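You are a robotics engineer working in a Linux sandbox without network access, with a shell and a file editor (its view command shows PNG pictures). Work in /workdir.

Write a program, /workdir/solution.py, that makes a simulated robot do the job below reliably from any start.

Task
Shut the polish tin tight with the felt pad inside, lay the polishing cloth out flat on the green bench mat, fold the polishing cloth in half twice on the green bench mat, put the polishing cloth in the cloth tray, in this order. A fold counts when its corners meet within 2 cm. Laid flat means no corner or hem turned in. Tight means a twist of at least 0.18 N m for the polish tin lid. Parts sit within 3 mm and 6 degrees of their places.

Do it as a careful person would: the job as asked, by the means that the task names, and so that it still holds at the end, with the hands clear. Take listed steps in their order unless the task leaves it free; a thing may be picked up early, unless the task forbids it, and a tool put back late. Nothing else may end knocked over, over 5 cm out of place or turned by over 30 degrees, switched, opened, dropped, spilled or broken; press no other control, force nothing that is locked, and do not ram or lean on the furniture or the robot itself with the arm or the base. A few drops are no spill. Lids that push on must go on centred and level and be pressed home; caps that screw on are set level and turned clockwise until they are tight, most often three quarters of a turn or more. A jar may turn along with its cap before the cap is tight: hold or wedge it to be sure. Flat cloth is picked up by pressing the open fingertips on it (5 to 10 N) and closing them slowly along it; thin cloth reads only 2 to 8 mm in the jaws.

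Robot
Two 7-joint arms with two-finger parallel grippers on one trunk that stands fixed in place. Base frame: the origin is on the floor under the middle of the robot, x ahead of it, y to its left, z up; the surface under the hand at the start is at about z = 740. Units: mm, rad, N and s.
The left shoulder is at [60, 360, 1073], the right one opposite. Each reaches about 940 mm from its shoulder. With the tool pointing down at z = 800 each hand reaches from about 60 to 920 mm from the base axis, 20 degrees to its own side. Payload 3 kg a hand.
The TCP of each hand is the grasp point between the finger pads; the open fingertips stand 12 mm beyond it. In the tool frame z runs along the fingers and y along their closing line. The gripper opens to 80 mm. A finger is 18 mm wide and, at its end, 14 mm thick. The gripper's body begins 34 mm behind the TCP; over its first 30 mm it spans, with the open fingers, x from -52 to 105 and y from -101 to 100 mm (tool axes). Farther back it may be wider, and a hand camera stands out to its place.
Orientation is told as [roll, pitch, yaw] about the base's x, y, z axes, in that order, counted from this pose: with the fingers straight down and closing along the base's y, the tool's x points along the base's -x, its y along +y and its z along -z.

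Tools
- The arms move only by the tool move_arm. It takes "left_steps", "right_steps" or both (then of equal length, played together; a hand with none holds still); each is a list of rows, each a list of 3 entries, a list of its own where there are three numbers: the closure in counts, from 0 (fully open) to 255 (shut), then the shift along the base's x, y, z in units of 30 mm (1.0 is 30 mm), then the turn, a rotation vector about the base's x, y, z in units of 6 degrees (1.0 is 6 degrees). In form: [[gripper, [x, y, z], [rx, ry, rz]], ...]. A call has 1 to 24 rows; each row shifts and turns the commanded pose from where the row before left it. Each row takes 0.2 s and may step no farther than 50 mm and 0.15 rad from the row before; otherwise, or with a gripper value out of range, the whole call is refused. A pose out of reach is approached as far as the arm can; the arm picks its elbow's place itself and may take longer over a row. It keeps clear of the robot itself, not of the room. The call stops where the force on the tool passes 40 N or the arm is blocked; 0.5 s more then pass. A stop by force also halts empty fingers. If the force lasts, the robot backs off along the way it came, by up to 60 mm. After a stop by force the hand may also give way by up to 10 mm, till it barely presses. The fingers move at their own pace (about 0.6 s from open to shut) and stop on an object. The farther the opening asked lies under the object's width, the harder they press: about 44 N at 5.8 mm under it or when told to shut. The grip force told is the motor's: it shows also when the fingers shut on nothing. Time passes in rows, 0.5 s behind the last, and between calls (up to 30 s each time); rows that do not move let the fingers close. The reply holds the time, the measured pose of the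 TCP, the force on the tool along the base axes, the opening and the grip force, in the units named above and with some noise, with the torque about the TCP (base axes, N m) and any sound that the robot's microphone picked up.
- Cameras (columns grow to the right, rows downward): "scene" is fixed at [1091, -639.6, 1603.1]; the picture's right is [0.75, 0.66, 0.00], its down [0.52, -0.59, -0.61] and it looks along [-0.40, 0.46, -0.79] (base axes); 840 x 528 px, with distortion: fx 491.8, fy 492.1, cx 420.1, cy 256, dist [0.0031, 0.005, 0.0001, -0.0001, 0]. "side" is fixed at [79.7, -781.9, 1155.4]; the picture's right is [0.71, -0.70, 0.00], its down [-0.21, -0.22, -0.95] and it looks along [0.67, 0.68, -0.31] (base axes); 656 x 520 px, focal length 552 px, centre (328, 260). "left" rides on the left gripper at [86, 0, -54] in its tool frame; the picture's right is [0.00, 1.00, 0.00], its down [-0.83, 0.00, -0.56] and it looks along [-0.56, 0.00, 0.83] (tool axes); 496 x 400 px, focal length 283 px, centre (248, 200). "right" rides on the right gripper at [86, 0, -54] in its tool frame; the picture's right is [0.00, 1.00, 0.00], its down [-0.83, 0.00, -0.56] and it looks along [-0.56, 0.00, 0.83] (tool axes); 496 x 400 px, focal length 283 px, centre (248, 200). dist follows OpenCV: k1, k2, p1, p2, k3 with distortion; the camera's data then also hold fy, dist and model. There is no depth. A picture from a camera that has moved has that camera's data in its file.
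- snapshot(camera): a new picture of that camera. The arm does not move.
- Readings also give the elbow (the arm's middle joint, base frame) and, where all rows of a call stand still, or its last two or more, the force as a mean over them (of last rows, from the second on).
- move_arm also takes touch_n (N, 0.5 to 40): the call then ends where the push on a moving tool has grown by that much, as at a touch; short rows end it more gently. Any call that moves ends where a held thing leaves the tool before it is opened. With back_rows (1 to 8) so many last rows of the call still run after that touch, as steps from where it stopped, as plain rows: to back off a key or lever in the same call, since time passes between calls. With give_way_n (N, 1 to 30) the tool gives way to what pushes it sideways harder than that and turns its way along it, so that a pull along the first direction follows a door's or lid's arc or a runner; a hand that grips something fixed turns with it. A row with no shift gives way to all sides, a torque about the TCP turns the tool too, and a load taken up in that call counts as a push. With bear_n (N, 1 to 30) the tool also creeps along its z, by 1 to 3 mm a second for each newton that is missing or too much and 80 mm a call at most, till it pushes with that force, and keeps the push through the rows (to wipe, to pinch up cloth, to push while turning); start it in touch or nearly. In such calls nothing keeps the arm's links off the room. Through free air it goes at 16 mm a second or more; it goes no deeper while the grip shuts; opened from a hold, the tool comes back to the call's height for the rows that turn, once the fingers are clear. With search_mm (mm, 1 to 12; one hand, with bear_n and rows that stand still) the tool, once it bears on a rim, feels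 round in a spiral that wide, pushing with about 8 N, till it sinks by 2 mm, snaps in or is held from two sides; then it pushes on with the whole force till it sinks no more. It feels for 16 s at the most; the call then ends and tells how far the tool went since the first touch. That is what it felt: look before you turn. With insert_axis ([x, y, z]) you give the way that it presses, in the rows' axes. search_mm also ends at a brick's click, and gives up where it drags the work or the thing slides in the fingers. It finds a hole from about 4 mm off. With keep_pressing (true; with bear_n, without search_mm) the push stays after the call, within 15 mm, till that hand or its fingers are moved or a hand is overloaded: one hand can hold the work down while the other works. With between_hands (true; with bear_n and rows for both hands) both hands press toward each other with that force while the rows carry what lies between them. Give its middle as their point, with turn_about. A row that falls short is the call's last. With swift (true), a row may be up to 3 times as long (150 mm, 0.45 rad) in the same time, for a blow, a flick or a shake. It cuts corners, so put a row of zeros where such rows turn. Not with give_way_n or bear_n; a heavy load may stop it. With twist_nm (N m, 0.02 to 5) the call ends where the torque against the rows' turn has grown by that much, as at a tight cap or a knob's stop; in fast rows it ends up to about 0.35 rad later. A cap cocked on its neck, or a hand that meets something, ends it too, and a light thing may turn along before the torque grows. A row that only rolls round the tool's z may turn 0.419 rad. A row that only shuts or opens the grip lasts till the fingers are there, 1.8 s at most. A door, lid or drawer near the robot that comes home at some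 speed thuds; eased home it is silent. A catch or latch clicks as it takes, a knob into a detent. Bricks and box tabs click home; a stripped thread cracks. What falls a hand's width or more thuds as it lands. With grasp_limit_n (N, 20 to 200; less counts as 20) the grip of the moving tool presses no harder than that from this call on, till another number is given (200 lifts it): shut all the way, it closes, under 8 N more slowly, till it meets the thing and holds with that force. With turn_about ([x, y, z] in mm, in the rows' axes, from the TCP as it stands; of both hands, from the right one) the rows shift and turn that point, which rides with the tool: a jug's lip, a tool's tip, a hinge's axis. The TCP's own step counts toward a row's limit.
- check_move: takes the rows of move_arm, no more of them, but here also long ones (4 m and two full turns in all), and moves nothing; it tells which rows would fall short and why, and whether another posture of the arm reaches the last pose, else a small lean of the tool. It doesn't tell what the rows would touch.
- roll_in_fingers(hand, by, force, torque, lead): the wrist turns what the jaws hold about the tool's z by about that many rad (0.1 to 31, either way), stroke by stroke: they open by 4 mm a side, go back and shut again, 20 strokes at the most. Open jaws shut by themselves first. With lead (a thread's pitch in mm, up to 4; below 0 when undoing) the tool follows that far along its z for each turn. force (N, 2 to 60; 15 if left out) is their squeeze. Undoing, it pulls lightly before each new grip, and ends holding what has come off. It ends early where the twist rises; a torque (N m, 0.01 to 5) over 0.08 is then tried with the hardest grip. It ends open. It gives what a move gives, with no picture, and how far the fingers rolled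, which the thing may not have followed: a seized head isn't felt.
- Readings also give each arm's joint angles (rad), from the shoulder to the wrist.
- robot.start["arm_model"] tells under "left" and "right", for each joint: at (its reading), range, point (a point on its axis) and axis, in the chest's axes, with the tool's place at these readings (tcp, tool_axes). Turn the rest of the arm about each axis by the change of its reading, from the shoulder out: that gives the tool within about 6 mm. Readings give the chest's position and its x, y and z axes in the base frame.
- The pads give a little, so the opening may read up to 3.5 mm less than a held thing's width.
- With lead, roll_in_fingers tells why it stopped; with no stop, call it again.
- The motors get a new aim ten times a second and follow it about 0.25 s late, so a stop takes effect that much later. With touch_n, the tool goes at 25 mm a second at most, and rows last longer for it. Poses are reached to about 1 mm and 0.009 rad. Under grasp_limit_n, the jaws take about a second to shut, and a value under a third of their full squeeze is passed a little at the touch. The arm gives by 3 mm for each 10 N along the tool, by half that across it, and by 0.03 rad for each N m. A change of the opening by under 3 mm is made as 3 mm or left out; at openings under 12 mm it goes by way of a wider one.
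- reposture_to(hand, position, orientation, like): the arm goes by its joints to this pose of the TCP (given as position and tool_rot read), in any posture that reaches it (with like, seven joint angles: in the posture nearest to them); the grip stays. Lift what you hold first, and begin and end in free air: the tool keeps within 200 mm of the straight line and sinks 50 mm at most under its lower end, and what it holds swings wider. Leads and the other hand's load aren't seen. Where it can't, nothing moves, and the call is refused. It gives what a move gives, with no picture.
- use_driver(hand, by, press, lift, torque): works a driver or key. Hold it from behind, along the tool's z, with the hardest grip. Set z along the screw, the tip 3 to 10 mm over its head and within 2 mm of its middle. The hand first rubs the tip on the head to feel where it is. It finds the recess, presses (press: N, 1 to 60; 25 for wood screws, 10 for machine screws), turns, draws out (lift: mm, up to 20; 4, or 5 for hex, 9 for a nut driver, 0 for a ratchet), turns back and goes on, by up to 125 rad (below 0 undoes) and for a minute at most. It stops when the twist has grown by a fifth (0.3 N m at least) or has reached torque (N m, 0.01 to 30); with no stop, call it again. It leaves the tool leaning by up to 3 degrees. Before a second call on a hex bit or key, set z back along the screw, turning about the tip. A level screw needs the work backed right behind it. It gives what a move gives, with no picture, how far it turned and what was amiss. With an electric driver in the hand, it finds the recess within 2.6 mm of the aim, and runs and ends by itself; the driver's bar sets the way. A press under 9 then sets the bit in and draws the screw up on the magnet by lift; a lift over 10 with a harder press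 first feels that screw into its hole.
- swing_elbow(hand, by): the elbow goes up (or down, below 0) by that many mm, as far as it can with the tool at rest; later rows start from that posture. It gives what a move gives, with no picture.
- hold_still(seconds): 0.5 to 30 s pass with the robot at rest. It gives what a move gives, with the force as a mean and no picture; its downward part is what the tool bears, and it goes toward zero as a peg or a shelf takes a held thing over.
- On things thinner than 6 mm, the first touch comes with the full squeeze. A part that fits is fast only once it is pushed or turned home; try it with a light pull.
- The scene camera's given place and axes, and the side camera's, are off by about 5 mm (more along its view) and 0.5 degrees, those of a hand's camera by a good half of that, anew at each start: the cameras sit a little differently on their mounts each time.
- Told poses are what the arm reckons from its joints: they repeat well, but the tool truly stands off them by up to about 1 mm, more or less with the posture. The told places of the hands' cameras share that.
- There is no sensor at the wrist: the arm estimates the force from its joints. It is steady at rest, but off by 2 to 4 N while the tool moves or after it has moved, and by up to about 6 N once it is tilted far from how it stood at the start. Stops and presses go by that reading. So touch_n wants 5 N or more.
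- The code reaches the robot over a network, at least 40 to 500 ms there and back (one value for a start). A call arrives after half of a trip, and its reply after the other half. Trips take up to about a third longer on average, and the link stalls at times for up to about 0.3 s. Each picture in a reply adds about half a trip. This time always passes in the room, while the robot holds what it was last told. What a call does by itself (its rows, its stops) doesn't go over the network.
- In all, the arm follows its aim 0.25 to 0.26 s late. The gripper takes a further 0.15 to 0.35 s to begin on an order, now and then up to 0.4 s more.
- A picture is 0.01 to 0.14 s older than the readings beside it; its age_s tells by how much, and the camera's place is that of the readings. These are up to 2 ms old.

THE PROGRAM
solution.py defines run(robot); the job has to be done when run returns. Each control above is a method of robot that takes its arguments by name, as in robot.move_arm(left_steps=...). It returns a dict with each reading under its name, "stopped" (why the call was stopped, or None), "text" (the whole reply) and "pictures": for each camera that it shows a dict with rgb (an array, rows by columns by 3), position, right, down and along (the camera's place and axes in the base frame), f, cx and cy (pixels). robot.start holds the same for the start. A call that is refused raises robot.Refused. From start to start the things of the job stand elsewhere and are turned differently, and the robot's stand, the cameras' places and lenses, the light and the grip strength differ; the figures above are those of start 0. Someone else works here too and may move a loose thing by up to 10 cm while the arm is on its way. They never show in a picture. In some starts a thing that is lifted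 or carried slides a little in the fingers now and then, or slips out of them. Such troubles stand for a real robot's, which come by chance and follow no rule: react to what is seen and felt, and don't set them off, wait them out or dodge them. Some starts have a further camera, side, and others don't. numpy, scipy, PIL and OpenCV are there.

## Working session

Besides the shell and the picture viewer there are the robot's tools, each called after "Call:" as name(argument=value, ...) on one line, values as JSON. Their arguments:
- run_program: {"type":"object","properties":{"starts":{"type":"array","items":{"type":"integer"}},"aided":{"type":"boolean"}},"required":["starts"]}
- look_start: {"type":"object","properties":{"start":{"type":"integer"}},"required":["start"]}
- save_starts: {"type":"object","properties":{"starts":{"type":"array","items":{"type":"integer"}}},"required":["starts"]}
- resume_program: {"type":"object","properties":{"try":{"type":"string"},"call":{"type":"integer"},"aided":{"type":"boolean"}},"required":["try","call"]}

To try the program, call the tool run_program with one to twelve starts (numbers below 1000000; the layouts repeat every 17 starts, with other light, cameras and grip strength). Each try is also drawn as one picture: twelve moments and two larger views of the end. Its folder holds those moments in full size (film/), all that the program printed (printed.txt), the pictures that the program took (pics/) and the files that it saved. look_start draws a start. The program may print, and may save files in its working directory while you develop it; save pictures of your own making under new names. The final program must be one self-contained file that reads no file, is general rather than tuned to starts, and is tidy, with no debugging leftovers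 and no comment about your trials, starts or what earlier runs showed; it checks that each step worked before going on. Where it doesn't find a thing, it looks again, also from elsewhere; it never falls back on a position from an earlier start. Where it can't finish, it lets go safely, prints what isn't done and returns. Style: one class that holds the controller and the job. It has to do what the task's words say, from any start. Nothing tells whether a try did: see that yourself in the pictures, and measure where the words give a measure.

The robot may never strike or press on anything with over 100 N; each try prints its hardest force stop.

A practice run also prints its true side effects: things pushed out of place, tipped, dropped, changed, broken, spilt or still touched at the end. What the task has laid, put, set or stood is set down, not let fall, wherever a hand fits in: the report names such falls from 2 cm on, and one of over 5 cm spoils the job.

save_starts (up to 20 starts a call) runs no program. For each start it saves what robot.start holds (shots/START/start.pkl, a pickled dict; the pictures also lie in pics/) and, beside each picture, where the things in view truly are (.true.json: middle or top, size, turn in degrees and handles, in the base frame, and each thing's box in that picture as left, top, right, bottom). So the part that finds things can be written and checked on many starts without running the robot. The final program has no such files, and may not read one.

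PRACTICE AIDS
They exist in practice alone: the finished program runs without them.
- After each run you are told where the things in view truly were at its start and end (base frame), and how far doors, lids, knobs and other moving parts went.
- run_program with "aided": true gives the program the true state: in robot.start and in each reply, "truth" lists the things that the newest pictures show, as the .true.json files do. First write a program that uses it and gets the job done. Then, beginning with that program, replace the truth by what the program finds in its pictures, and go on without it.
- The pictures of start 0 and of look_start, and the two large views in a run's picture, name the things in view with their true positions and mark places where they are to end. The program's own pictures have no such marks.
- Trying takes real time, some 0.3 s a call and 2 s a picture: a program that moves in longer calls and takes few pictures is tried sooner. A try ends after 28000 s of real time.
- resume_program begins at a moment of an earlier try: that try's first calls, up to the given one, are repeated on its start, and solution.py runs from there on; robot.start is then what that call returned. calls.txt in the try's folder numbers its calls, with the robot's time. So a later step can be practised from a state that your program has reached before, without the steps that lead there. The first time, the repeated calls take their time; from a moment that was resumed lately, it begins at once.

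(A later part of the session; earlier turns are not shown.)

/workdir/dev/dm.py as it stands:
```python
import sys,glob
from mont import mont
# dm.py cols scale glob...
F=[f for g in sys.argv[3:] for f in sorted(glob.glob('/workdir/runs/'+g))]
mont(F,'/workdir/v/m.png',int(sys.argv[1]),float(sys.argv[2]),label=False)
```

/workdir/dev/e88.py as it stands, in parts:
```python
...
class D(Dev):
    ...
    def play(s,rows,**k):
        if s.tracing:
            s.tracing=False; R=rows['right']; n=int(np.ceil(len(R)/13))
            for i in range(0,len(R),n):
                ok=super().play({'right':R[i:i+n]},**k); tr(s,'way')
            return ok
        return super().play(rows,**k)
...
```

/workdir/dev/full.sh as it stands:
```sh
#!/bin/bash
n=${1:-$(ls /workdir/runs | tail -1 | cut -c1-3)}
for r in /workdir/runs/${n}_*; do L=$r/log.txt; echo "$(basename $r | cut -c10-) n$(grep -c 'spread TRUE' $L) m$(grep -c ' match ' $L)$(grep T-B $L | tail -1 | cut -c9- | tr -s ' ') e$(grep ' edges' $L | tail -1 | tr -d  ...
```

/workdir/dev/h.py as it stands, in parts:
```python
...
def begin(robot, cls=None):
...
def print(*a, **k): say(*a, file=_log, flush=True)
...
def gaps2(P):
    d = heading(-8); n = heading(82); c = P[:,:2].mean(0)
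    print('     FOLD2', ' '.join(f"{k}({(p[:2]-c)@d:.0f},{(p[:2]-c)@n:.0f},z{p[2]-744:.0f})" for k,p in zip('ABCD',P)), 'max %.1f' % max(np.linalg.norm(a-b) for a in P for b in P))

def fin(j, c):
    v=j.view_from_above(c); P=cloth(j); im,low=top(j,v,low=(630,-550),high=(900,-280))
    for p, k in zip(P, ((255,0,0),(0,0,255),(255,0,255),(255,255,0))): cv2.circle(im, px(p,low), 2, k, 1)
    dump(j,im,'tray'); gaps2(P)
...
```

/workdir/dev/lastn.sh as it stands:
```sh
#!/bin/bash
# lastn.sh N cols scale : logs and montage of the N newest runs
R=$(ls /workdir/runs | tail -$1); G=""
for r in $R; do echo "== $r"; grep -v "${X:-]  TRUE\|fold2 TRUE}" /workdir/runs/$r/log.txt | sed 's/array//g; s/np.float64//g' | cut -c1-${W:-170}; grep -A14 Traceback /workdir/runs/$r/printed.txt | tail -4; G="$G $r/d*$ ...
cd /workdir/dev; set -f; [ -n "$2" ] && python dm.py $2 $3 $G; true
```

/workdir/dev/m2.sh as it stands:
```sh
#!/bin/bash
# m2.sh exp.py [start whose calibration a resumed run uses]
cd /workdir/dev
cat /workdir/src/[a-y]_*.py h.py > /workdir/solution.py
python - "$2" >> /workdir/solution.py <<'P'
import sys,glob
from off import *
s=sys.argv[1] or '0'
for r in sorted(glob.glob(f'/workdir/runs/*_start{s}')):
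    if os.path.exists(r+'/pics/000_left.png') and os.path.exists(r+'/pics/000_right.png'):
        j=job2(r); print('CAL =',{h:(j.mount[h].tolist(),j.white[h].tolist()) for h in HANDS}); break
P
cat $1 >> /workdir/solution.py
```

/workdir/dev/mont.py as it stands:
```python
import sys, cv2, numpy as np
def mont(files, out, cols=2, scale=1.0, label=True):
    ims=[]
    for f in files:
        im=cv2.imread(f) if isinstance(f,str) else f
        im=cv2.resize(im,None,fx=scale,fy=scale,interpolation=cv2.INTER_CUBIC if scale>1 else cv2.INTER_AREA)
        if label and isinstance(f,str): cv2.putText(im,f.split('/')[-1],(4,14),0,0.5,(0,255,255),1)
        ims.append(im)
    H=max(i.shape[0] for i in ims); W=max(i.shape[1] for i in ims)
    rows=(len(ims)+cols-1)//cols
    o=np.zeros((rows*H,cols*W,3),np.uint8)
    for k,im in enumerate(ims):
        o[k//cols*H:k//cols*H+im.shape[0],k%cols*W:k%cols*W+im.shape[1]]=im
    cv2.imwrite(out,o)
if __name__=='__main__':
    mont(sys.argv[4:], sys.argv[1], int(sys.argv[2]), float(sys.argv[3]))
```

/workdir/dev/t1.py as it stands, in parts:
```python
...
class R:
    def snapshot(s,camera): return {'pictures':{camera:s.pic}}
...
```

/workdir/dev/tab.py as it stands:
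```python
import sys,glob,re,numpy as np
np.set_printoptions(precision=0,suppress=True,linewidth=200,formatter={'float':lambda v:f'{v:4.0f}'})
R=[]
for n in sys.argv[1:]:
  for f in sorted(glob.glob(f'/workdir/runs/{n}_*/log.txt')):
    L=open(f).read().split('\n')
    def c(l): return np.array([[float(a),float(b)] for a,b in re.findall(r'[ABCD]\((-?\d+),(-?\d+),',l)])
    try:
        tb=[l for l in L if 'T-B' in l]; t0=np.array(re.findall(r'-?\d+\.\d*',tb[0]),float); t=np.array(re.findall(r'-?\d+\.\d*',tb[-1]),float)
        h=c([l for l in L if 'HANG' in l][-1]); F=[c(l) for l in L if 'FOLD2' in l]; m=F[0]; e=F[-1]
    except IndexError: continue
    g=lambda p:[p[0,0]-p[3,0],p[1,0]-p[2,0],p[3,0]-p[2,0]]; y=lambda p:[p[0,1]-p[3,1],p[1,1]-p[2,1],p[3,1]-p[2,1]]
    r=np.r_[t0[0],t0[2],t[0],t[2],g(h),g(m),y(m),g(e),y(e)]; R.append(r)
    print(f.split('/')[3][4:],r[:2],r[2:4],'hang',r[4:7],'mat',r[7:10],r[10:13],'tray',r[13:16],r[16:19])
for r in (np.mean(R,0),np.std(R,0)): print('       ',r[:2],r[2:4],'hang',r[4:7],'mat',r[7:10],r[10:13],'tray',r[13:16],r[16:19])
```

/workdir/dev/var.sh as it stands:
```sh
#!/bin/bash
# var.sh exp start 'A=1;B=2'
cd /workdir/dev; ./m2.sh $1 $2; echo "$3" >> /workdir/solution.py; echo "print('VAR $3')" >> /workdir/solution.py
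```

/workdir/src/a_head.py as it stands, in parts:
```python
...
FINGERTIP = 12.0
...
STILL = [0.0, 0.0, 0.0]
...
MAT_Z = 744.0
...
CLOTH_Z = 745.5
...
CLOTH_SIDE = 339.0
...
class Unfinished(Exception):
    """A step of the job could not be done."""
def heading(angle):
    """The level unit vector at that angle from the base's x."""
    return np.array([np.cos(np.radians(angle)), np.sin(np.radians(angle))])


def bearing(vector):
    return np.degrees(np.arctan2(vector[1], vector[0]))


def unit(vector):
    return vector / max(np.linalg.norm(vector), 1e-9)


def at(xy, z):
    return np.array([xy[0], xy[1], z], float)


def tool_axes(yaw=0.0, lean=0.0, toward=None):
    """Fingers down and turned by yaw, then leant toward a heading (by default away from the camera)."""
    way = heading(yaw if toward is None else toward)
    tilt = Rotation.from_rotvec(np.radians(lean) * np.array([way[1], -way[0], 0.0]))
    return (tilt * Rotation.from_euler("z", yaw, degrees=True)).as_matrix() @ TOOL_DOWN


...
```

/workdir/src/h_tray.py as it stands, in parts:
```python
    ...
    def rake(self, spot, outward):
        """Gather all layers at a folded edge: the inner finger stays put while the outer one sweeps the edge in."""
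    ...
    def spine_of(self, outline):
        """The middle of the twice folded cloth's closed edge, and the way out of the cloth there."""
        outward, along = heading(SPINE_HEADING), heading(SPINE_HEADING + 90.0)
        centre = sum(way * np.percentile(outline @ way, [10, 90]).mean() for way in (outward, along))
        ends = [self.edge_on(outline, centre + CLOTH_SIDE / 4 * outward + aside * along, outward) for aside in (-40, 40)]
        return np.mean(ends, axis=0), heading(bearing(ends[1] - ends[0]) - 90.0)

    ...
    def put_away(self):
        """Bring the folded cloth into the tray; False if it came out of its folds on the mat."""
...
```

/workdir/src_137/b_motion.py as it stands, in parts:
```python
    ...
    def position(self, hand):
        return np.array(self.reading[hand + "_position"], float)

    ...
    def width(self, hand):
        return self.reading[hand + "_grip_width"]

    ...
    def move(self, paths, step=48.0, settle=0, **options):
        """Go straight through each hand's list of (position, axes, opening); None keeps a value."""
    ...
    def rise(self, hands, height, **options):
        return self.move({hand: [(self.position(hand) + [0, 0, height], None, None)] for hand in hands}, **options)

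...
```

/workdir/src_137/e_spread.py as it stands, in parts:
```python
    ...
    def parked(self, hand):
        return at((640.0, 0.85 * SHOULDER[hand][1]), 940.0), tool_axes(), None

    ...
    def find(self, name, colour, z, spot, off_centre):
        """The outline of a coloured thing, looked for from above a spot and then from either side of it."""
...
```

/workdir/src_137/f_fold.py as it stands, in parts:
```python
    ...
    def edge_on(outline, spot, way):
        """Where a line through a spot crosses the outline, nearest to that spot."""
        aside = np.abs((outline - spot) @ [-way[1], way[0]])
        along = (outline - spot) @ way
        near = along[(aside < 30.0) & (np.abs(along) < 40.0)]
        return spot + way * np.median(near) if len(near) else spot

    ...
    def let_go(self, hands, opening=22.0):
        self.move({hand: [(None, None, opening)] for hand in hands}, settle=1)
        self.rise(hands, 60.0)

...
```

Call:
run_program(starts=[94,95,96,97,98,99,100,101,102,103,104,105], aided=true)

```text
start 94: the program ran to its end; ended at 406 s after 222 calls; force stops 0; side effects: none; picture: runs/145_start94/film.png
truly, at the start (base frame, mm): polish tin middle [662.0, 237.0, 760.0], turned -115.0 degrees; felt pad middle [740.0, 241.0, 746.0], turned -95.0 degrees; polish tin lid middle [840.0, 257.0, 746.0], turned -87.0 degrees; polishing cloth middle [765.0, -29.0, 759.0], its own corners [[660.0, 30.0, 745.0], [696.0, -147.0, 745.0], [853.0, -96.0, 745.0], [822.0, 88.0, 745.0]], 33% lying open; green bench mat top [765.0, -50.0, 744.0], turned -90.0 degrees; cloth tray top [765.0, -415.0, 744.0], turned -90.0 degrees; cloth tray middle [765.0, -415.0, 755.0], turned -90.0 degrees
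truly, at the end (base frame, mm): polish tin middle [682.0, 233.0, 760.0], turned -127.0 degrees; felt pad middle [684.0, 233.0, 773.0], turned -107.0 degrees; polish tin lid middle [682.0, 233.0, 776.0], turned -106.0 degrees; polishing cloth middle [768.0, -408.0, 749.0], its own corners [[688.0, -317.0, 750.0], [698.0, -320.0, 746.0], [706.0, -318.0, 747.0], [699.0, -314.0, 748.0]], 28% lying open; green bench mat top [765.0, -50.0, 744.0], turned -90.0 degrees; cloth tray top [765.0, -415.0, 744.0], turned -90.0 degrees; cloth tray middle [765.0, -415.0, 755.0], turned -90.0 degrees

start 95: the program ran to its end; ended at 535 s after 292 calls; force stops 2, the hardest at 40 N; side effects: none; picture: runs/145_start95/film.png
truly, at the start (base frame, mm): polish tin middle [641.0, 261.0, 760.0], turned -126.0 degrees; felt pad middle [688.0, 371.0, 746.0], turned -117.0 degrees; polish tin lid middle [797.0, 219.0, 746.0], turned -83.0 degrees; polishing cloth middle [765.0, -29.0, 759.0], its own corners [[660.0, 30.0, 745.0], [696.0, -147.0, 745.0], [853.0, -96.0, 745.0], [822.0, 88.0, 745.0]], 33% lying open; green bench mat top [765.0, -50.0, 744.0], turned -90.0 degrees; cloth tray top [765.0, -415.0, 744.0], turned -90.0 degrees; cloth tray middle [765.0, -415.0, 755.0], turned -90.0 degrees
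truly, at the end (base frame, mm): polish tin middle [659.0, 261.0, 760.0], turned -134.0 degrees; felt pad middle [659.0, 260.0, 773.0], turned -126.0 degrees; polish tin lid middle [659.0, 261.0, 776.0], turned -100.0 degrees; polishing cloth middle [780.0, -401.0, 749.0], its own corners [[753.0, -294.0, 750.0], [736.0, -290.0, 746.0], [749.0, -293.0, 747.0], [760.0, -293.0, 749.0]], 27% lying open; green bench mat top [765.0, -50.0, 744.0], turned -90.0 degrees; cloth tray top [775.0, -393.0, 744.0], turned -87.0 degrees; cloth tray middle [775.0, -393.0, 755.0], turned -87.0 degrees

start 96: the program ran to its end; ended at 427 s after 220 calls; force stops 0; side effects: none; picture: runs/145_start96/film.png
truly, at the start (base frame, mm): polish tin middle [745.0, 230.0, 760.0], turned -119.0 degrees; felt pad middle [833.0, 360.0, 746.0], turned -63.0 degrees; polish tin lid middle [849.0, 232.0, 746.0], turned -77.0 degrees; polishing cloth middle [765.0, -29.0, 759.0], its own corners [[660.0, 30.0, 745.0], [696.0, -147.0, 745.0], [853.0, -96.0, 745.0], [822.0, 88.0, 745.0]], 33% lying open; green bench mat top [765.0, -50.0, 744.0], turned -90.0 degrees; cloth tray top [765.0, -415.0, 744.0], turned -90.0 degrees; cloth tray middle [765.0, -415.0, 755.0], turned -90.0 degrees
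truly, at the end (base frame, mm): polish tin middle [762.0, 226.0, 760.0], turned -132.0 degrees; felt pad middle [765.0, 226.0, 773.0], turned -72.0 degrees; polish tin lid middle [762.0, 226.0, 776.0], turned -98.0 degrees; polishing cloth middle [770.0, -412.0, 749.0], its own corners [[693.0, -319.0, 749.0], [700.0, -321.0, 745.0], [714.0, -323.0, 747.0], [706.0, -317.0, 748.0]], 26% lying open; green bench mat top [765.0, -50.0, 744.0], turned -90.0 degrees; cloth tray top [765.0, -415.0, 744.0], turned -90.0 degrees; cloth tray middle [765.0, -415.0, 755.0], turned -90.0 degrees

start 97: the program ran to its end; ended at 407 s after 213 calls; force stops 0; side effects: none; picture: runs/145_start97/film.png
truly, at the start (base frame, mm): polish tin middle [654.0, 242.0, 760.0], turned -108.0 degrees; felt pad middle [735.0, 303.0, 746.0], turned -108.0 degrees; polish tin lid middle [850.0, 252.0, 746.0], turned -105.0 degrees; polishing cloth middle [765.0, -29.0, 759.0], its own corners [[660.0, 30.0, 745.0], [696.0, -147.0, 745.0], [853.0, -96.0, 745.0], [822.0, 88.0, 745.0]], 33% lying open; green bench mat top [765.0, -50.0, 744.0], turned -90.0 degrees; cloth tray top [765.0, -415.0, 744.0], turned -90.0 degrees; cloth tray middle [765.0, -415.0, 755.0], turned -90.0 degrees
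truly, at the end (base frame, mm): polish tin middle [673.0, 240.0, 760.0], turned -136.0 degrees; felt pad middle [673.0, 239.0, 773.0], turned -137.0 degrees; polish tin lid middle [673.0, 240.0, 776.0], turned -142.0 degrees; polishing cloth middle [770.0, -412.0, 749.0], its own corners [[693.0, -334.0, 750.0], [691.0, -325.0, 747.0], [702.0, -322.0, 747.0], [703.0, -321.0, 749.0]], 27% lying open; green bench mat top [765.0, -50.0, 744.0], turned -90.0 degrees; cloth tray top [765.0, -415.0, 744.0], turned -90.0 degrees; cloth tray middle [765.0, -415.0, 755.0], turned -90.0 degrees

start 98: the program ran to its end; ended at 442 s after 241 calls; force stops 0; side effects: none; picture: runs/145_start98/film.png
truly, at the start (base frame, mm): polish tin middle [729.0, 239.0, 760.0], turned -95.0 degrees; felt pad middle [846.0, 340.0, 746.0], turned -59.0 degrees; polish tin lid middle [824.0, 233.0, 746.0], turned -81.0 degrees; polishing cloth middle [765.0, -29.0, 759.0], its own corners [[660.0, 30.0, 745.0], [696.0, -147.0, 745.0], [853.0, -96.0, 745.0], [822.0, 88.0, 745.0]], 33% lying open; green bench mat top [765.0, -50.0, 744.0], turned -90.0 degrees; cloth tray top [765.0, -415.0, 744.0], turned -90.0 degrees; cloth tray middle [765.0, -415.0, 755.0], turned -90.0 degrees
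truly, at the end (base frame, mm): polish tin middle [752.0, 236.0, 760.0], turned -109.0 degrees; felt pad middle [753.0, 235.0, 773.0], turned -72.0 degrees; polish tin lid middle [752.0, 236.0, 776.0], turned -100.0 degrees; polishing cloth middle [766.0, -415.0, 749.0], its own corners [[677.0, -340.0, 750.0], [685.0, -335.0, 746.0], [694.0, -331.0, 747.0], [694.0, -328.0, 748.0]], 27% lying open; green bench mat top [765.0, -50.0, 744.0], turned -90.0 degrees; cloth tray top [765.0, -415.0, 744.0], turned -90.0 degrees; cloth tray middle [765.0, -415.0, 755.0], turned -90.0 degrees

start 99: the program ran to its end; ended at 375 s after 217 calls; force stops 2, the hardest at 40 N; side effects: none; picture: runs/145_start99/film.png
truly, at the start (base frame, mm): polish tin middle [645.0, 238.0, 760.0], turned -65.0 degrees; felt pad middle [679.0, 353.0, 746.0], turned -54.0 degrees; polish tin lid middle [832.0, 255.0, 746.0], turned -79.0 degrees; polishing cloth middle [765.0, -29.0, 759.0], its own corners [[660.0, 30.0, 745.0], [696.0, -147.0, 745.0], [853.0, -96.0, 745.0], [822.0, 88.0, 745.0]], 33% lying open; green bench mat top [765.0, -50.0, 744.0], turned -90.0 degrees; cloth tray top [765.0, -415.0, 744.0], turned -90.0 degrees; cloth tray middle [765.0, -415.0, 755.0], turned -90.0 degrees
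truly, at the end (base frame, mm): polish tin middle [665.0, 233.0, 760.0], turned -145.0 degrees; felt pad middle [665.0, 233.0, 773.0], turned -135.0 degrees; polish tin lid middle [665.0, 233.0, 776.0], turned -167.0 degrees; polishing cloth middle [766.0, -408.0, 748.0], its own corners [[692.0, -318.0, 750.0], [690.0, -318.0, 745.0], [702.0, -319.0, 747.0], [704.0, -315.0, 748.0]], 27% lying open; green bench mat top [765.0, -50.0, 744.0], turned -90.0 degrees; cloth tray top [765.0, -415.0, 744.0], turned -90.0 degrees; cloth tray middle [765.0, -415.0, 755.0], turned -90.0 degrees

start 100: the program ran to its end; ended at 400 s after 209 calls; force stops 0; side effects: none; picture: runs/145_start100/film.png
truly, at the start (base frame, mm): polish tin middle [726.0, 248.0, 760.0], turned -79.0 degrees; felt pad middle [793.0, 366.0, 746.0], turned -71.0 degrees; polish tin lid middle [855.0, 244.0, 746.0], turned -110.0 degrees; polishing cloth middle [765.0, -29.0, 759.0], its own corners [[660.0, 30.0, 745.0], [696.0, -147.0, 745.0], [853.0, -97.0, 745.0], [822.0, 87.0, 745.0]], 33% lying open; green bench mat top [765.0, -50.0, 744.0], turned -90.0 degrees; cloth tray top [765.0, -415.0, 744.0], turned -90.0 degrees
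truly, at the end (base frame, mm): polish tin middle [746.0, 242.0, 760.0], turned -97.0 degrees; felt pad middle [748.0, 240.0, 773.0], turned -89.0 degrees; polish tin lid middle [746.0, 242.0, 776.0], turned -132.0 degrees; polishing cloth middle [774.0, -405.0, 749.0], its own corners [[710.0, -314.0, 750.0], [710.0, -310.0, 746.0], [720.0, -310.0, 747.0], [716.0, -307.0, 748.0]], 27% lying open; green bench mat top [765.0, -50.0, 744.0], turned -90.0 degrees; cloth tray top [765.0, -415.0, 744.0], turned -90.0 degrees; cloth tray middle [765.0, -415.0, 755.0], turned -90.0 degrees

start 101: the program ran to its end; ended at 416 s after 221 calls; force stops 0; side effects: none; picture: runs/145_start101/film.png
truly, at the start (base frame, mm): polish tin middle [696.0, 284.0, 760.0], turned -88.0 degrees; felt pad middle [760.0, 358.0, 746.0], turned -83.0 degrees; polish tin lid middle [804.0, 241.0, 746.0], turned -113.0 degrees; polishing cloth middle [765.0, -29.0, 759.0], its own corners [[660.0, 30.0, 745.0], [696.0, -147.0, 745.0], [853.0, -96.0, 745.0], [822.0, 88.0, 745.0]], 33% lying open; green bench mat top [765.0, -50.0, 744.0], turned -90.0 degrees; cloth tray top [765.0, -415.0, 744.0], turned -90.0 degrees; cloth tray middle [765.0, -415.0, 755.0], turned -90.0 degrees
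truly, at the end (base frame, mm): polish tin middle [699.0, 363.0, 760.0], turned -118.0 degrees; felt pad middle [700.0, 362.0, 773.0], turned -112.0 degrees; polish tin lid middle [699.0, 363.0, 776.0], turned -149.0 degrees; polishing cloth middle [769.0, -412.0, 749.0], its own corners [[702.0, -319.0, 750.0], [696.0, -325.0, 745.0], [708.0, -316.0, 747.0], [707.0, -315.0, 748.0]], 27% lying open; green bench mat top [765.0, -50.0, 744.0], turned -90.0 degrees; cloth tray top [765.0, -415.0, 744.0], turned -90.0 degrees; cloth tray middle [765.0, -415.0, 755.0], turned -90.0 degrees

start 102: the program ran to its end; ended at 379 s after 202 calls; force stops 0; side effects: none; picture: runs/145_start102/film.png
truly, at the start (base frame, mm): polish tin middle [674.0, 251.0, 760.0], turned -78.0 degrees; felt pad middle [795.0, 379.0, 746.0], turned -65.0 degrees; polish tin lid middle [816.0, 240.0, 746.0], turned -101.0 degrees; polishing cloth middle [765.0, -29.0, 759.0], its own corners [[660.0, 30.0, 745.0], [696.0, -147.0, 745.0], [853.0, -96.0, 745.0], [822.0, 88.0, 745.0]], 33% lying open; green bench mat top [765.0, -50.0, 744.0], turned -90.0 degrees; cloth tray top [765.0, -415.0, 744.0], turned -90.0 degrees; cloth tray middle [765.0, -415.0, 755.0], turned -90.0 degrees
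truly, at the end (base frame, mm): polish tin middle [681.0, 244.0, 760.0], turned -93.0 degrees; felt pad middle [682.0, 242.0, 773.0], turned -81.0 degrees; polish tin lid middle [681.0, 244.0, 776.0], turned -122.0 degrees; polishing cloth middle [772.0, -406.0, 748.0], its own corners [[691.0, -325.0, 750.0], [699.0, -314.0, 745.0], [710.0, -316.0, 747.0], [707.0, -314.0, 748.0]], 27% lying open; green bench mat top [765.0, -50.0, 744.0], turned -90.0 degrees; cloth tray top [765.0, -415.0, 744.0], turned -90.0 degrees; cloth tray middle [765.0, -415.0, 755.0], turned -90.0 degrees

start 103: the program ran to its end; ended at 412 s after 229 calls; force stops 0; side effects: none; picture: runs/145_start103/film.png
truly, at the start (base frame, mm): polish tin middle [687.0, 235.0, 760.0], turned -112.0 degrees; felt pad middle [807.0, 321.0, 746.0], turned -122.0 degrees; polish tin lid middle [805.0, 237.0, 746.0], turned -76.0 degrees; polishing cloth middle [765.0, -29.0, 759.0], its own corners [[660.0, 30.0, 745.0], [696.0, -147.0, 745.0], [853.0, -96.0, 745.0], [822.0, 88.0, 745.0]], 33% lying open; green bench mat top [765.0, -50.0, 744.0], turned -90.0 degrees; cloth tray top [765.0, -415.0, 744.0], turned -90.0 degrees; cloth tray middle [765.0, -415.0, 755.0], turned -90.0 degrees
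truly, at the end (base frame, mm): polish tin middle [702.0, 229.0, 760.0], turned 174.0 degrees; felt pad middle [702.0, 228.0, 773.0], turned 163.0 degrees; polish tin lid middle [702.0, 229.0, 776.0], turned -158.0 degrees; polishing cloth middle [765.0, -411.0, 749.0], its own corners [[679.0, -341.0, 750.0], [688.0, -323.0, 746.0], [697.0, -322.0, 747.0], [696.0, -320.0, 748.0]], 27% lying open; green bench mat top [765.0, -50.0, 744.0], turned -90.0 degrees; cloth tray top [765.0, -415.0, 744.0], turned -90.0 degrees; cloth tray middle [765.0, -415.0, 755.0], turned -90.0 degrees

start 104: the program ran to its end; ended at 396 s after 217 calls; force stops 0; side effects: none; picture: runs/145_start104/film.png
truly, at the start (base frame, mm): polish tin middle [633.0, 241.0, 760.0], turned -107.0 degrees; felt pad middle [719.0, 248.0, 746.0], turned -114.0 degrees; polish tin lid middle [827.0, 230.0, 746.0], turned -102.0 degrees; polishing cloth middle [765.0, -29.0, 759.0], its own corners [[660.0, 30.0, 745.0], [696.0, -147.0, 745.0], [853.0, -96.0, 745.0], [822.0, 88.0, 745.0]], 33% lying open; green bench mat top [765.0, -50.0, 744.0], turned -90.0 degrees; cloth tray top [765.0, -415.0, 744.0], turned -90.0 degrees; cloth tray middle [765.0, -415.0, 755.0], turned -90.0 degrees
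truly, at the end (base frame, mm): polish tin middle [646.0, 237.0, 760.0], turned -133.0 degrees; felt pad middle [648.0, 235.0, 773.0], turned -140.0 degrees; polish tin lid middle [646.0, 237.0, 776.0], turned -135.0 degrees; polishing cloth middle [771.0, -415.0, 748.0], its own corners [[694.0, -328.0, 750.0], [696.0, -327.0, 746.0], [704.0, -326.0, 747.0], [704.0, -323.0, 748.0]], 27% lying open; green bench mat top [765.0, -50.0, 744.0], turned -90.0 degrees; cloth tray top [765.0, -415.0, 744.0], turned -90.0 degrees; cloth tray middle [765.0, -415.0, 755.0], turned -90.0 degrees

start 105: the program ran to its end; ended at 499 s after 229 calls; force stops 0; side effects: none; picture: runs/145_start105/film.png
truly, at the start (base frame, mm): polish tin middle [674.0, 214.0, 760.0], turned -89.0 degrees; felt pad middle [747.0, 285.0, 746.0], turned -83.0 degrees; polish tin lid middle [827.0, 219.0, 746.0], turned -91.0 degrees; polishing cloth middle [765.0, -29.0, 759.0], its own corners [[660.0, 30.0, 745.0], [696.0, -147.0, 745.0], [853.0, -97.0, 745.0], [822.0, 87.0, 745.0]], 33% lying open; green bench mat top [765.0, -50.0, 744.0], turned -90.0 degrees; cloth tray top [765.0, -415.0, 744.0], turned -90.0 degrees
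truly, at the end (base frame, mm): polish tin middle [694.0, 207.0, 760.0], turned -100.0 degrees; felt pad middle [695.0, 206.0, 773.0], turned -92.0 degrees; polish tin lid middle [694.0, 207.0, 776.0], turned -110.0 degrees; polishing cloth middle [767.0, -412.0, 748.0], its own corners [[688.0, -329.0, 749.0], [694.0, -320.0, 745.0], [705.0, -320.0, 747.0], [701.0, -319.0, 748.0]], 27% lying open; green bench mat top [765.0, -50.0, 744.0], turned -90.0 degrees; cloth tray top [765.0, -415.0, 744.0], turned -90.0 degrees; cloth tray middle [765.0, -415.0, 755.0], turned -90.0 degrees
```

```bash
cd /workdir/dev; ./full.sh | cut -c1-200; python tab.py 145; python dm.py 8 0.7 '145_*/d*fold2.png' '145_*/d*tray.png'
```

```text
100 n7 m2 [-6.6 1. ] [-4.8 -1.5] e13,16 st0 w 4.3 2.0  [15.6 18. 16.6 17.7] A(-4,1) B(-2,-3) C(7,0) D(-0,1) max 11.6|A(-3,-4) B(-4,-0) C(6,1) D(2,3) max 11.2| r7.3  0slip 
101 n11 m2 [-3.8 1.9] [-4.7 1.6] e14,18 st0 w 4.3 6.6  [19.2 16.5 19. 18.4] A(-6,3) B(-1,-9) C(6,3) D(0,3) max 14.2|A(-1,-0) B(-6,-7) C(4,3) D(3,4) max 15.2| r3.3  0slip 
102 n10 m2 [-5.4 0.4] [-4.1 -0.3] e14,18 st0 w 6.0 7.6  [15.6 17.7 16.1 18.4] A(-11,-1) B(3,-4) C(7,2) D(1,2) max 18.4|A(-10,-9) B(-3,3) C(8,2) D(5,4) max 21.2| r3.6  0slip 
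103 n15 m2 [-7. -1.2] [-6.7 -2.2] e11,14 st0 w 3.9 2.3  [17. 19.7 15.5 20.5] A(-6,3) B(-3,-6) C(4,-1) D(5,4) max 12.2|A(-9,-16) B(-2,3) C(6,5) D(5,7) max 27.1| r11.7  0slip 
104 n10 m2 [-6.3 0. ] [-3.2 0. ] e12,14 st0 w 4.4 7.0  [17. 16.8 16.3 19.8] A(-4,-0) B(-2,-3) C(4,0) D(2,3) max 9.0|A(-5,-3) B(-3,-1) C(4,1) D(4,4) max 11.4| r11.7  0slip 
105 n11 m2 [-3.1 3.2] [-5.7 1.3] e14,16 st0 w 4.7 2.2  [15.6 18.8 18.4 15.6] A(-7,2) B(1,-1) C(6,-1) D(-1,0) max 13.7|A(-8,-8) B(-3,2) C(8,3) D(4,4) max 19.3| r8.3  0slip 
94 n8 m2 [-4.7 1.6] [-6.6 1. ] e14,17 st0 w 5.9 2.1  [14.9 17.9 17.3 18.4] A(-9,3) B(1,-5) C(8,-1) D(-1,2) max 17.5|A(-10,-1) B(1,-3) C(8,0) D(1,3) max 18.3| r11.2  0slip 
95 n11 m2 [-6.6 1. ] [-5.4 0.4] e14,15 st1 w 3.4 2.2  [16.3 20.6 17.7 17.7] A(-3,4) B(-2,-8) C(5,-1) D(1,5) max 13.3|A(2,-1) B(-12,-3) C(2,-1) D(8,4) max 20.5|A(4,-0) B(-14,0) C(-1,-1) D(11,2) max 25.
96 n8 m2 [-3.5 1. ] [-7.3 -0.3] e14,16 st0 w 6.4 9.0  [15. 17.5 17. 18.4] A(-12,-1) B(2,-3) C(11,-0) D(-1,4) max 23.4|A(-10,-0) B(-3,-1) C(11,-1) D(2,3) max 21.5| r6.4  1slip 
97 n10 m2 [-6. -0.9] [-4.1 -0.3] e13,16 st0 w 3.4 2.2  [17. 18. 15.2 19.8] A(-3,2) B(-4,-7) C(5,1) D(2,5) max 13.2|A(-3,-9) B(-6,-0) C(4,4) D(5,5) max 16.4| r10.2  0slip 
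98 n11 m2 [-6.3 0. ] [-4.1 -0.3] e12,15 st0 w 4.6 7.7  [19.2 17.7 18.2 22.6] A(-6,3) B(-2,-9) C(5,1) D(4,5) max 15.6|A(-9,-8) B(-2,-2) C(6,3) D(6,6) max 20.9| r12.0  0slip 
99 n10 m2 [-9.8 1. ] [-7.6 -2.5] e12,15 st2 w 4.4 2.3  [17.7 19.7 16.1 20.6] A(-6,4) B(-2,-4) C(4,-1) D(4,2) max 11.2|A(-5,-1) B(-7,-1) C(5,-1) D(7,3) max 14.6| r10.1  0slip 
start100 [  -5   -5] [  -7   -5] hang [   0   -7   -7] mat [  -4   -9   -7] [   0   -3    1] tray [  -5  -10   -4] [  -7   -1    2]
start101 [  -5   -6] [  -4   -5] hang [  -5   -8   -9] mat [  -6   -7   -6] [   0  -12    0] tray [  -4  -10   -1] [  -4  -10    1]
start102 [   6   -4] [  -5   -4] hang [  -7   -6   -8] mat [ -12   -4   -6] [  -3   -6    0] tray [ -15  -11   -3] [ -13    1    2]
start103 [  -4   -7] [  -7   -7] hang [  -8  -10    3] mat [ -11   -7    1] [  -1   -5    5] tray [ -14   -8   -1] [ -23   -2    2]
start104 [  -4   -5] [  -6   -3] hang [  -4   -4   -4] mat [  -6   -6   -2] [  -3   -3    3] tray [  -9   -7    0] [  -7   -2    3]
start105 [  -4   -7] [  -3   -6] hang [  -3   -6   -7] mat [  -6   -5   -7] [   2    0    1] tray [ -12  -11   -4] [ -12   -1    1]
start94 [  -5   -7] [  -5   -7] hang [  -6   -5   -3] mat [  -8   -7   -9] [   1   -4    3] tray [ -11   -7   -7] [  -4   -3    3]
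start95 [  -4   -6] [  -7   -5] hang [  -3   -9   -4] mat [  -4   -7   -4] [  -1   -7    6] tray [  -6  -14   10] [  -2    2    2]
start96 [  -4   -9] [  -4   -7] hang [ -11   -9  -14] mat [ -11   -9  -12] [  -5   -3    4] tray [ -12  -14   -9] [  -3    0    4]
start97 [  -4   -5] [  -6   -4] hang [  -3   -7   -2] mat [  -5   -9   -3] [  -3   -8    4] tray [  -8  -10    1] [ -14   -4    1]
start98 [  -4   -5] [  -6   -4] hang [  -6   -9    5] mat [ -10   -7   -1] [  -2  -10    4] tray [ -15   -8    0] [ -14   -5    3]
start99 [  -5   -9] [ -10   -8] hang [  -7   -7    3] mat [ -10   -6    0] [   2   -3    3] tray [ -12  -12    2] [  -4    0    4]
        [  -3   -6] [  -6   -5] hang [  -5   -7   -4] mat [  -8   -7   -5] [  -1   -5    3] tray [ -10  -10   -1] [  -9   -2    2]
        [   3    2] [   2    1] hang [   3    2    5] mat [   3    1    4] [   2    3    2] tray [   4    2    5] [   6    3    1]
```

View /workdir/v/m.png

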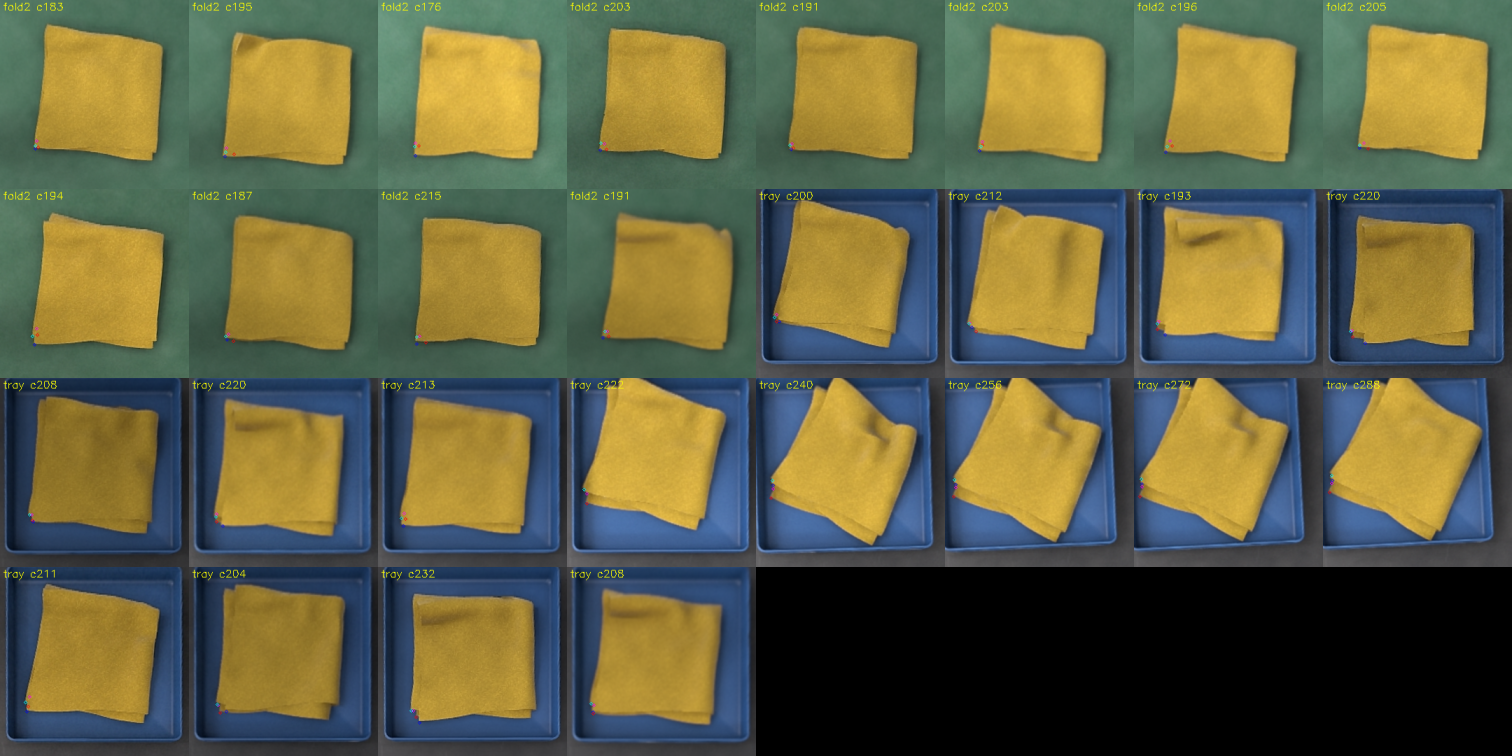

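```bash
cd /workdir/dev; grep -n "\]  TRUE" ../runs/145_start{103,102,98,97,105}/log.txt | cut -c1-70 | awk 'NR%2==1'; cat > e90.py <<'E'
def T(j): return np.array(j.robot.truth['polishing cloth']['own_corners'])
TRACE=1; RX=0.; HP=((185.,950.),(175.,915.),(140.,885.),(95.,848.),(50.,808.),(20.,780.),(0.,766.)); TILT=0.
def tr(j,name):
    if not TRACE: return
    cam='side' if 'side' in SIDE else 'scene'
    p=j.robot.snapshot(camera=cam)['pictures'][cam]; pos=j.position('right')+[0,40,0]; pos[2]=(pos[2]+744)/2; s=np.array([p['right'],p['down'],p['along']])@(pos-p['position']); u,v=(np.array([p['cx'],p['cy']])+p['f']*s[:2]/s[2]).astype(int)
    cv2.imwrite(f'd{j.robot.n:03d}_{name}.png',cv2.resize(p['rgb'][max(v-90,0):v+90,u-120:u+120,::-1],(320,240),interpolation=cv2.INTER_CUBIC)); P=T(j); print(np.round(j.position('right')),P[2],end=''); gaps2(P)
SIDE='side'
class D(Dev):
    def draw_into_tray(s,outline,tray):
        spine,outward=s.spine_of(outline)
        if s.rake(spine+RX*heading(bearing(outward)+90.),outward):
            start=s.position('right'); goal=tray.mean(0)+[RX,-18+RW-6-CLOTH_SIDE/4]
            path=[(start+at(0*outward,30.),tool_axes(bearing(outward)+90.),None),(at(start[:2]-25*outward,860),None,None),(at(start[:2]-50*outward,950),None,None)]
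            path+=[(at(goal+[0,b],z),tool_axes(),None) for b,z in HP]
            if TRACE:
                for w in path: s.move({'right':[w]},step=15.); tr(s,'w')
            else:
                s.move({'right':path[:4]},step=15.,settle=4); s.move({'right':path[4:]},step=12.)
            s.play({"right": [(opening, [0.0, -3.75, 0.0], STILL) for opening in (7.5, 15.0, 22.5, 30.0)]+ [(30.0, STILL, STILL)] * 2})
        s.let_go(['right'],30.); fin(s,tray.mean(0)); raise Unfinished('end')
def run(robot):
    global SIDE
    j = begin(robot, D); j.mat=np.array([[552,-267],[979,168.]])
    try: robot.snapshot(camera='side')
    except Exception: SIDE=''
    try: j.put_away()
    except Unfinished: pass
E
./var.sh e90.py 103 'X=1'
```

```text
../runs/145_start103/log.txt:78:  [203 t=366.8]  TRUE (620,-33,6) (621
../runs/145_start102/log.txt:70:  [176 t=335.7]  TRUE (612,-39,6) (626
../runs/145_start98/log.txt:75:  [215 t=395.2]  TRUE (613,-41,6) (615,
../runs/145_start97/log.txt:70:  [187 t=356.6]  TRUE (619,-40,6) (617,
../runs/145_start105/log.txt:77:  [203 t=447.1]  TRUE (619,-35,4) (627
```

Call:
resume_program(try="145_start103", call=203, aided=true)

```text
start 103: the program ran to its end; ended at 405 s after 34 calls; force stops 0; side effects: none; picture: runs/146_start103/film.png
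truly, at the start (base frame, mm): polish tin middle [687.0, 235.0, 760.0], turned -112.0 degrees; felt pad middle [807.0, 321.0, 746.0], turned -122.0 degrees; polish tin lid middle [805.0, 237.0, 746.0], turned -76.0 degrees; polishing cloth middle [765.0, -29.0, 759.0], its own corners [[660.0, 30.0, 745.0], [696.0, -147.0, 745.0], [853.0, -96.0, 745.0], [822.0, 88.0, 745.0]], 33% lying open; green bench mat top [765.0, -50.0, 744.0], turned -90.0 degrees; cloth tray top [765.0, -415.0, 744.0], turned -90.0 degrees; cloth tray middle [765.0, -415.0, 755.0], turned -90.0 degrees
truly, at the end (base frame, mm): polish tin middle [702.0, 229.0, 760.0], turned 174.0 degrees; felt pad middle [702.0, 228.0, 773.0], turned 163.0 degrees; polish tin lid middle [702.0, 229.0, 776.0], turned -158.0 degrees; polishing cloth middle [761.0, -373.0, 761.0], its own corners [[681.0, -399.0, 768.0], [689.0, -342.0, 746.0], [816.0, -216.0, 745.0], [720.0, -242.0, 745.0]], 34% lying open; green bench mat top [765.0, -50.0, 744.0], turned -90.0 degrees; cloth tray top [765.0, -415.0, 744.0], turned -90.0 degrees; cloth tray middle [765.0, -415.0, 755.0], turned -90.0 degrees
```

```bash
cd /workdir; X='rect\|VAR' dev/lastn.sh 1 4 1 | paste - - | cut -c1-150
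```

```text
== 146_start103	  raked 12.1 [ 688.7 -177.5  760.2]
[ 689. -178.  790.] [628. -37. 747.]	     FOLD2 A(-8,-0,z6) B(-1,-5,z2) C(5,0,z3) D(4,5,z4) max 13.7
[ 690. -152.  860.] [625. -54. 746.]	     FOLD2 A(-15,-16,z4) B(1,-0,z1) C(7,6,z2) D(7,11,z4) max 34.0
[ 690. -128.  950.] [633. -96. 745.]	     FOLD2 A(2,11,z49) B(2,-35,z35) C(-0,10,z1) D(-4,14,z3) max 58.5
[ 764. -295.  950.] [ 725. -158.  745.]	     FOLD2 A(1,-42,z51) B(-6,-72,z38) C(3,55,z1) D(1,59,z3) max 136.0
[ 763. -305.  916.] [ 728. -159.  745.]	     FOLD2 A(15,-33,z24) B(-10,-80,z27) C(-2,54,z1) D(-3,59,z3) max 140.5
[ 764. -340.  884.] [ 730. -159.  746.]	     FOLD2 A(4,-43,z34) B(-10,-87,z1) C(4,62,z2) D(2,67,z5) max 154.8
[ 763. -385.  848.] [ 731. -159.  745.]	     FOLD2 A(-11,-73,z18) B(-7,-77,z1) C(9,73,z1) D(9,77,z6) max 154.6
[ 764. -430.  809.] [ 762. -168.  747.]	     FOLD2 A(-19,-78,z29) B(-19,-70,z3) C(28,75,z3) D(9,73,z18) max 162.2
[ 764. -460.  780.] [ 800. -189.  745.]	     FOLD2 A(-24,-97,z30) B(-22,-48,z2) C(66,95,z1) D(-19,50,z1) max 214.4
[ 763. -480.  766.] [ 814. -209.  745.]	     FOLD2 A(-29,-105,z24) B(-29,-46,z2) C(77,96,z1) D(-19,54,z1) max 228.2
  [33 t=404.7]  TRUE (681,-399,24) (689,-342,2) (816,-216,1) (720,-242,1) open 0.34 top 795.0	     FOLD2 A(-31,-105,z24) B(-31,-47,z2) C(77,95,z1) D(-
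```

View /workdir/v/m.png

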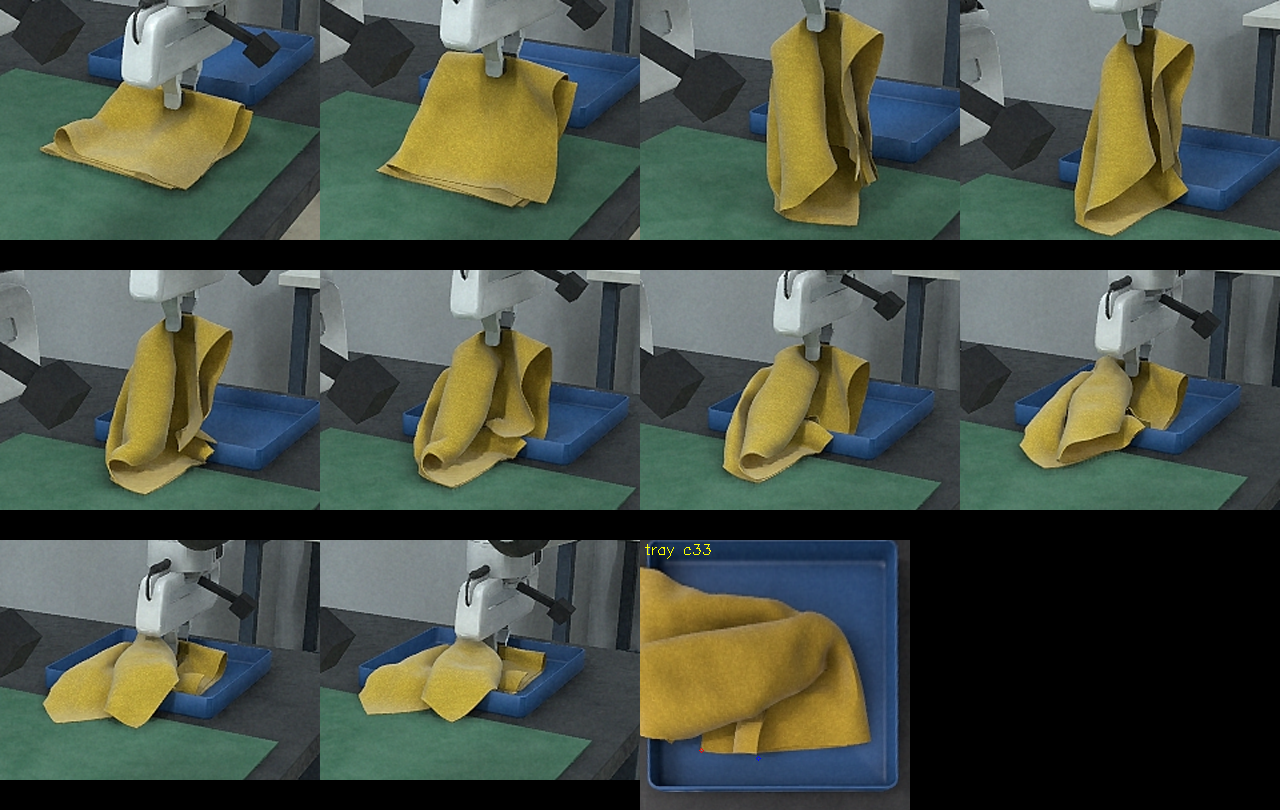

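```bash
cd /workdir/dev; cat > e91.py <<'E'
def T(j): return np.array(j.robot.truth['polishing cloth']['own_corners'])
RF=8.;RT=5.;MODE='spine';GAPO=6.
def tr(j,name,dy=30):
    p=j.robot.snapshot(camera='side')['pictures']['side']; pos=j.position('right')+[0,dy,0]; pos[2]=(pos[2]+744)/2; s=np.array([p['right'],p['down'],p['along']])@(pos-p['position']); u,v=(np.array([p['cx'],p['cy']])+p['f']*s[:2]/s[2]).astype(int)
    cv2.imwrite(f'd{j.robot.n:03d}_{name}.png',cv2.resize(p['rgb'][max(v-60,0):v+60,u-80:u+80,::-1],(320,240),interpolation=cv2.INTER_CUBIC)); print(name,end=''); gaps2(T(j))
def rake(self,spot,outward):
    yaw=bearing(outward)+90.
    axes = tool_axes(yaw, RT, bearing(-outward))
    place = spot - (RW / 2 - GAPO) * outward - FINGERTIP * axes[:2, 2]
    self.move({"left": [self.parked("left")], "right": [(at(place, 830.0), axes, RW)]})
    self.move({"right": [(at(place, MAT_Z + 22.0), axes, RW)]}, step=25.0)
    sweep = [(opening, at(-2.0 * outward, 0.0), STILL) for opening in (*np.arange(RW - 4.0, 11.0, -4.0), 0.0)]
    self.play({"right": [(RW, STILL, STILL)] * 7 + sweep + [(0.0, STILL, STILL)]}, bear_n=RF, insert_axis=[0, 0, -1], grasp_limit_n=200)
    self.play({"right": [(0.0, [0, 0, RF/4], STILL)] * 2 + [(0.0, STILL, STILL)] * 3})
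    print("  raked", self.width("right"), self.position("right"))
def trial(j,cfg,pull=35.):
    globals().update(cfg); o=j.find("cloth","yellow",CLOTH_Z+3,np.array([700,-120.]),80.); sp,out=j.spine_of(o); al=heading(bearing(out)+90); print(cfg,end=''); gaps2(T(j))
    if MODE=='spine': rake(j,sp+RX*al,out)
    elif MODE=='crease': rake(j,j.edge_on(o,sp+85*al-(85-RX)*out,al),al)
    else:
        d=unit(out+al); rake(j,o[(o@d).argmax()],d)
    p=j.position('right')
    j.move({'right':[(p+at(0*out,30),None,None),(p+at(10*out,55),None,None)]},step=8.); tr(j,'z815')
    j.move({'right':[(p+at(-25*out,100),None,None)]},step=8.); tr(j,'z860')
    j.move({'right':[(p+at(10*out,55),None,None),(p+at(15*out,6),None,None)]},step=8.)
    j.play({"right": [(opening, at(3.75*out,0), STILL) for opening in (7.5, 15.0, 22.5, 30.0)]+ [(30.0, STILL, STILL)] * 2}); j.rise(['right'],60.); tr(j,'end')
def run(robot):
    j = begin(robot, Dev); j.mat=np.array([[552,-267],[979,168.]])
    for c in CFG: trial(j,c)
E
./var.sh e91.py 103 'CFG=[dict(RW=34,RX=55),dict(RW=44,RF=16.,RT=2.),dict(RF=8.,RT=5.,RX=70),dict(MODE="diag"),dict(MODE="crease",RX=50),dict(MODE="spine",RX=55)]'
```

```text
(no output)
```

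Call:
resume_program(try="145_start103", call=203, aided=true)

```text
start 103: the program ran to its end; ended at 508 s after 88 calls; force stops 1, the hardest at 40 N; side effects: none; picture: runs/147_start103/film.png
truly, at the start (base frame, mm): polish tin middle [687.0, 235.0, 760.0], turned -112.0 degrees; felt pad middle [807.0, 321.0, 746.0], turned -122.0 degrees; polish tin lid middle [805.0, 237.0, 746.0], turned -76.0 degrees; polishing cloth middle [765.0, -29.0, 759.0], its own corners [[660.0, 30.0, 745.0], [696.0, -147.0, 745.0], [853.0, -96.0, 745.0], [822.0, 88.0, 745.0]], 33% lying open; green bench mat top [765.0, -50.0, 744.0], turned -90.0 degrees; cloth tray top [765.0, -415.0, 744.0], turned -90.0 degrees; cloth tray middle [765.0, -415.0, 755.0], turned -90.0 degrees
truly, at the end (base frame, mm): polish tin middle [702.0, 229.0, 760.0], turned 174.0 degrees; polish tin lid middle [702.0, 229.0, 776.0], turned -158.0 degrees; polishing cloth middle [767.0, -213.0, 764.0], its own corners [[724.0, -124.0, 750.0], [730.0, -123.0, 745.0], [737.0, -114.0, 747.0], [739.0, -111.0, 752.0]], 17% lying open; green bench mat top [765.0, -50.0, 744.0], turned -90.0 degrees; cloth tray top [778.0, -390.0, 744.0], turned -89.0 degrees; cloth tray middle [778.0, -390.0, 755.0], turned -89.0 degrees
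```

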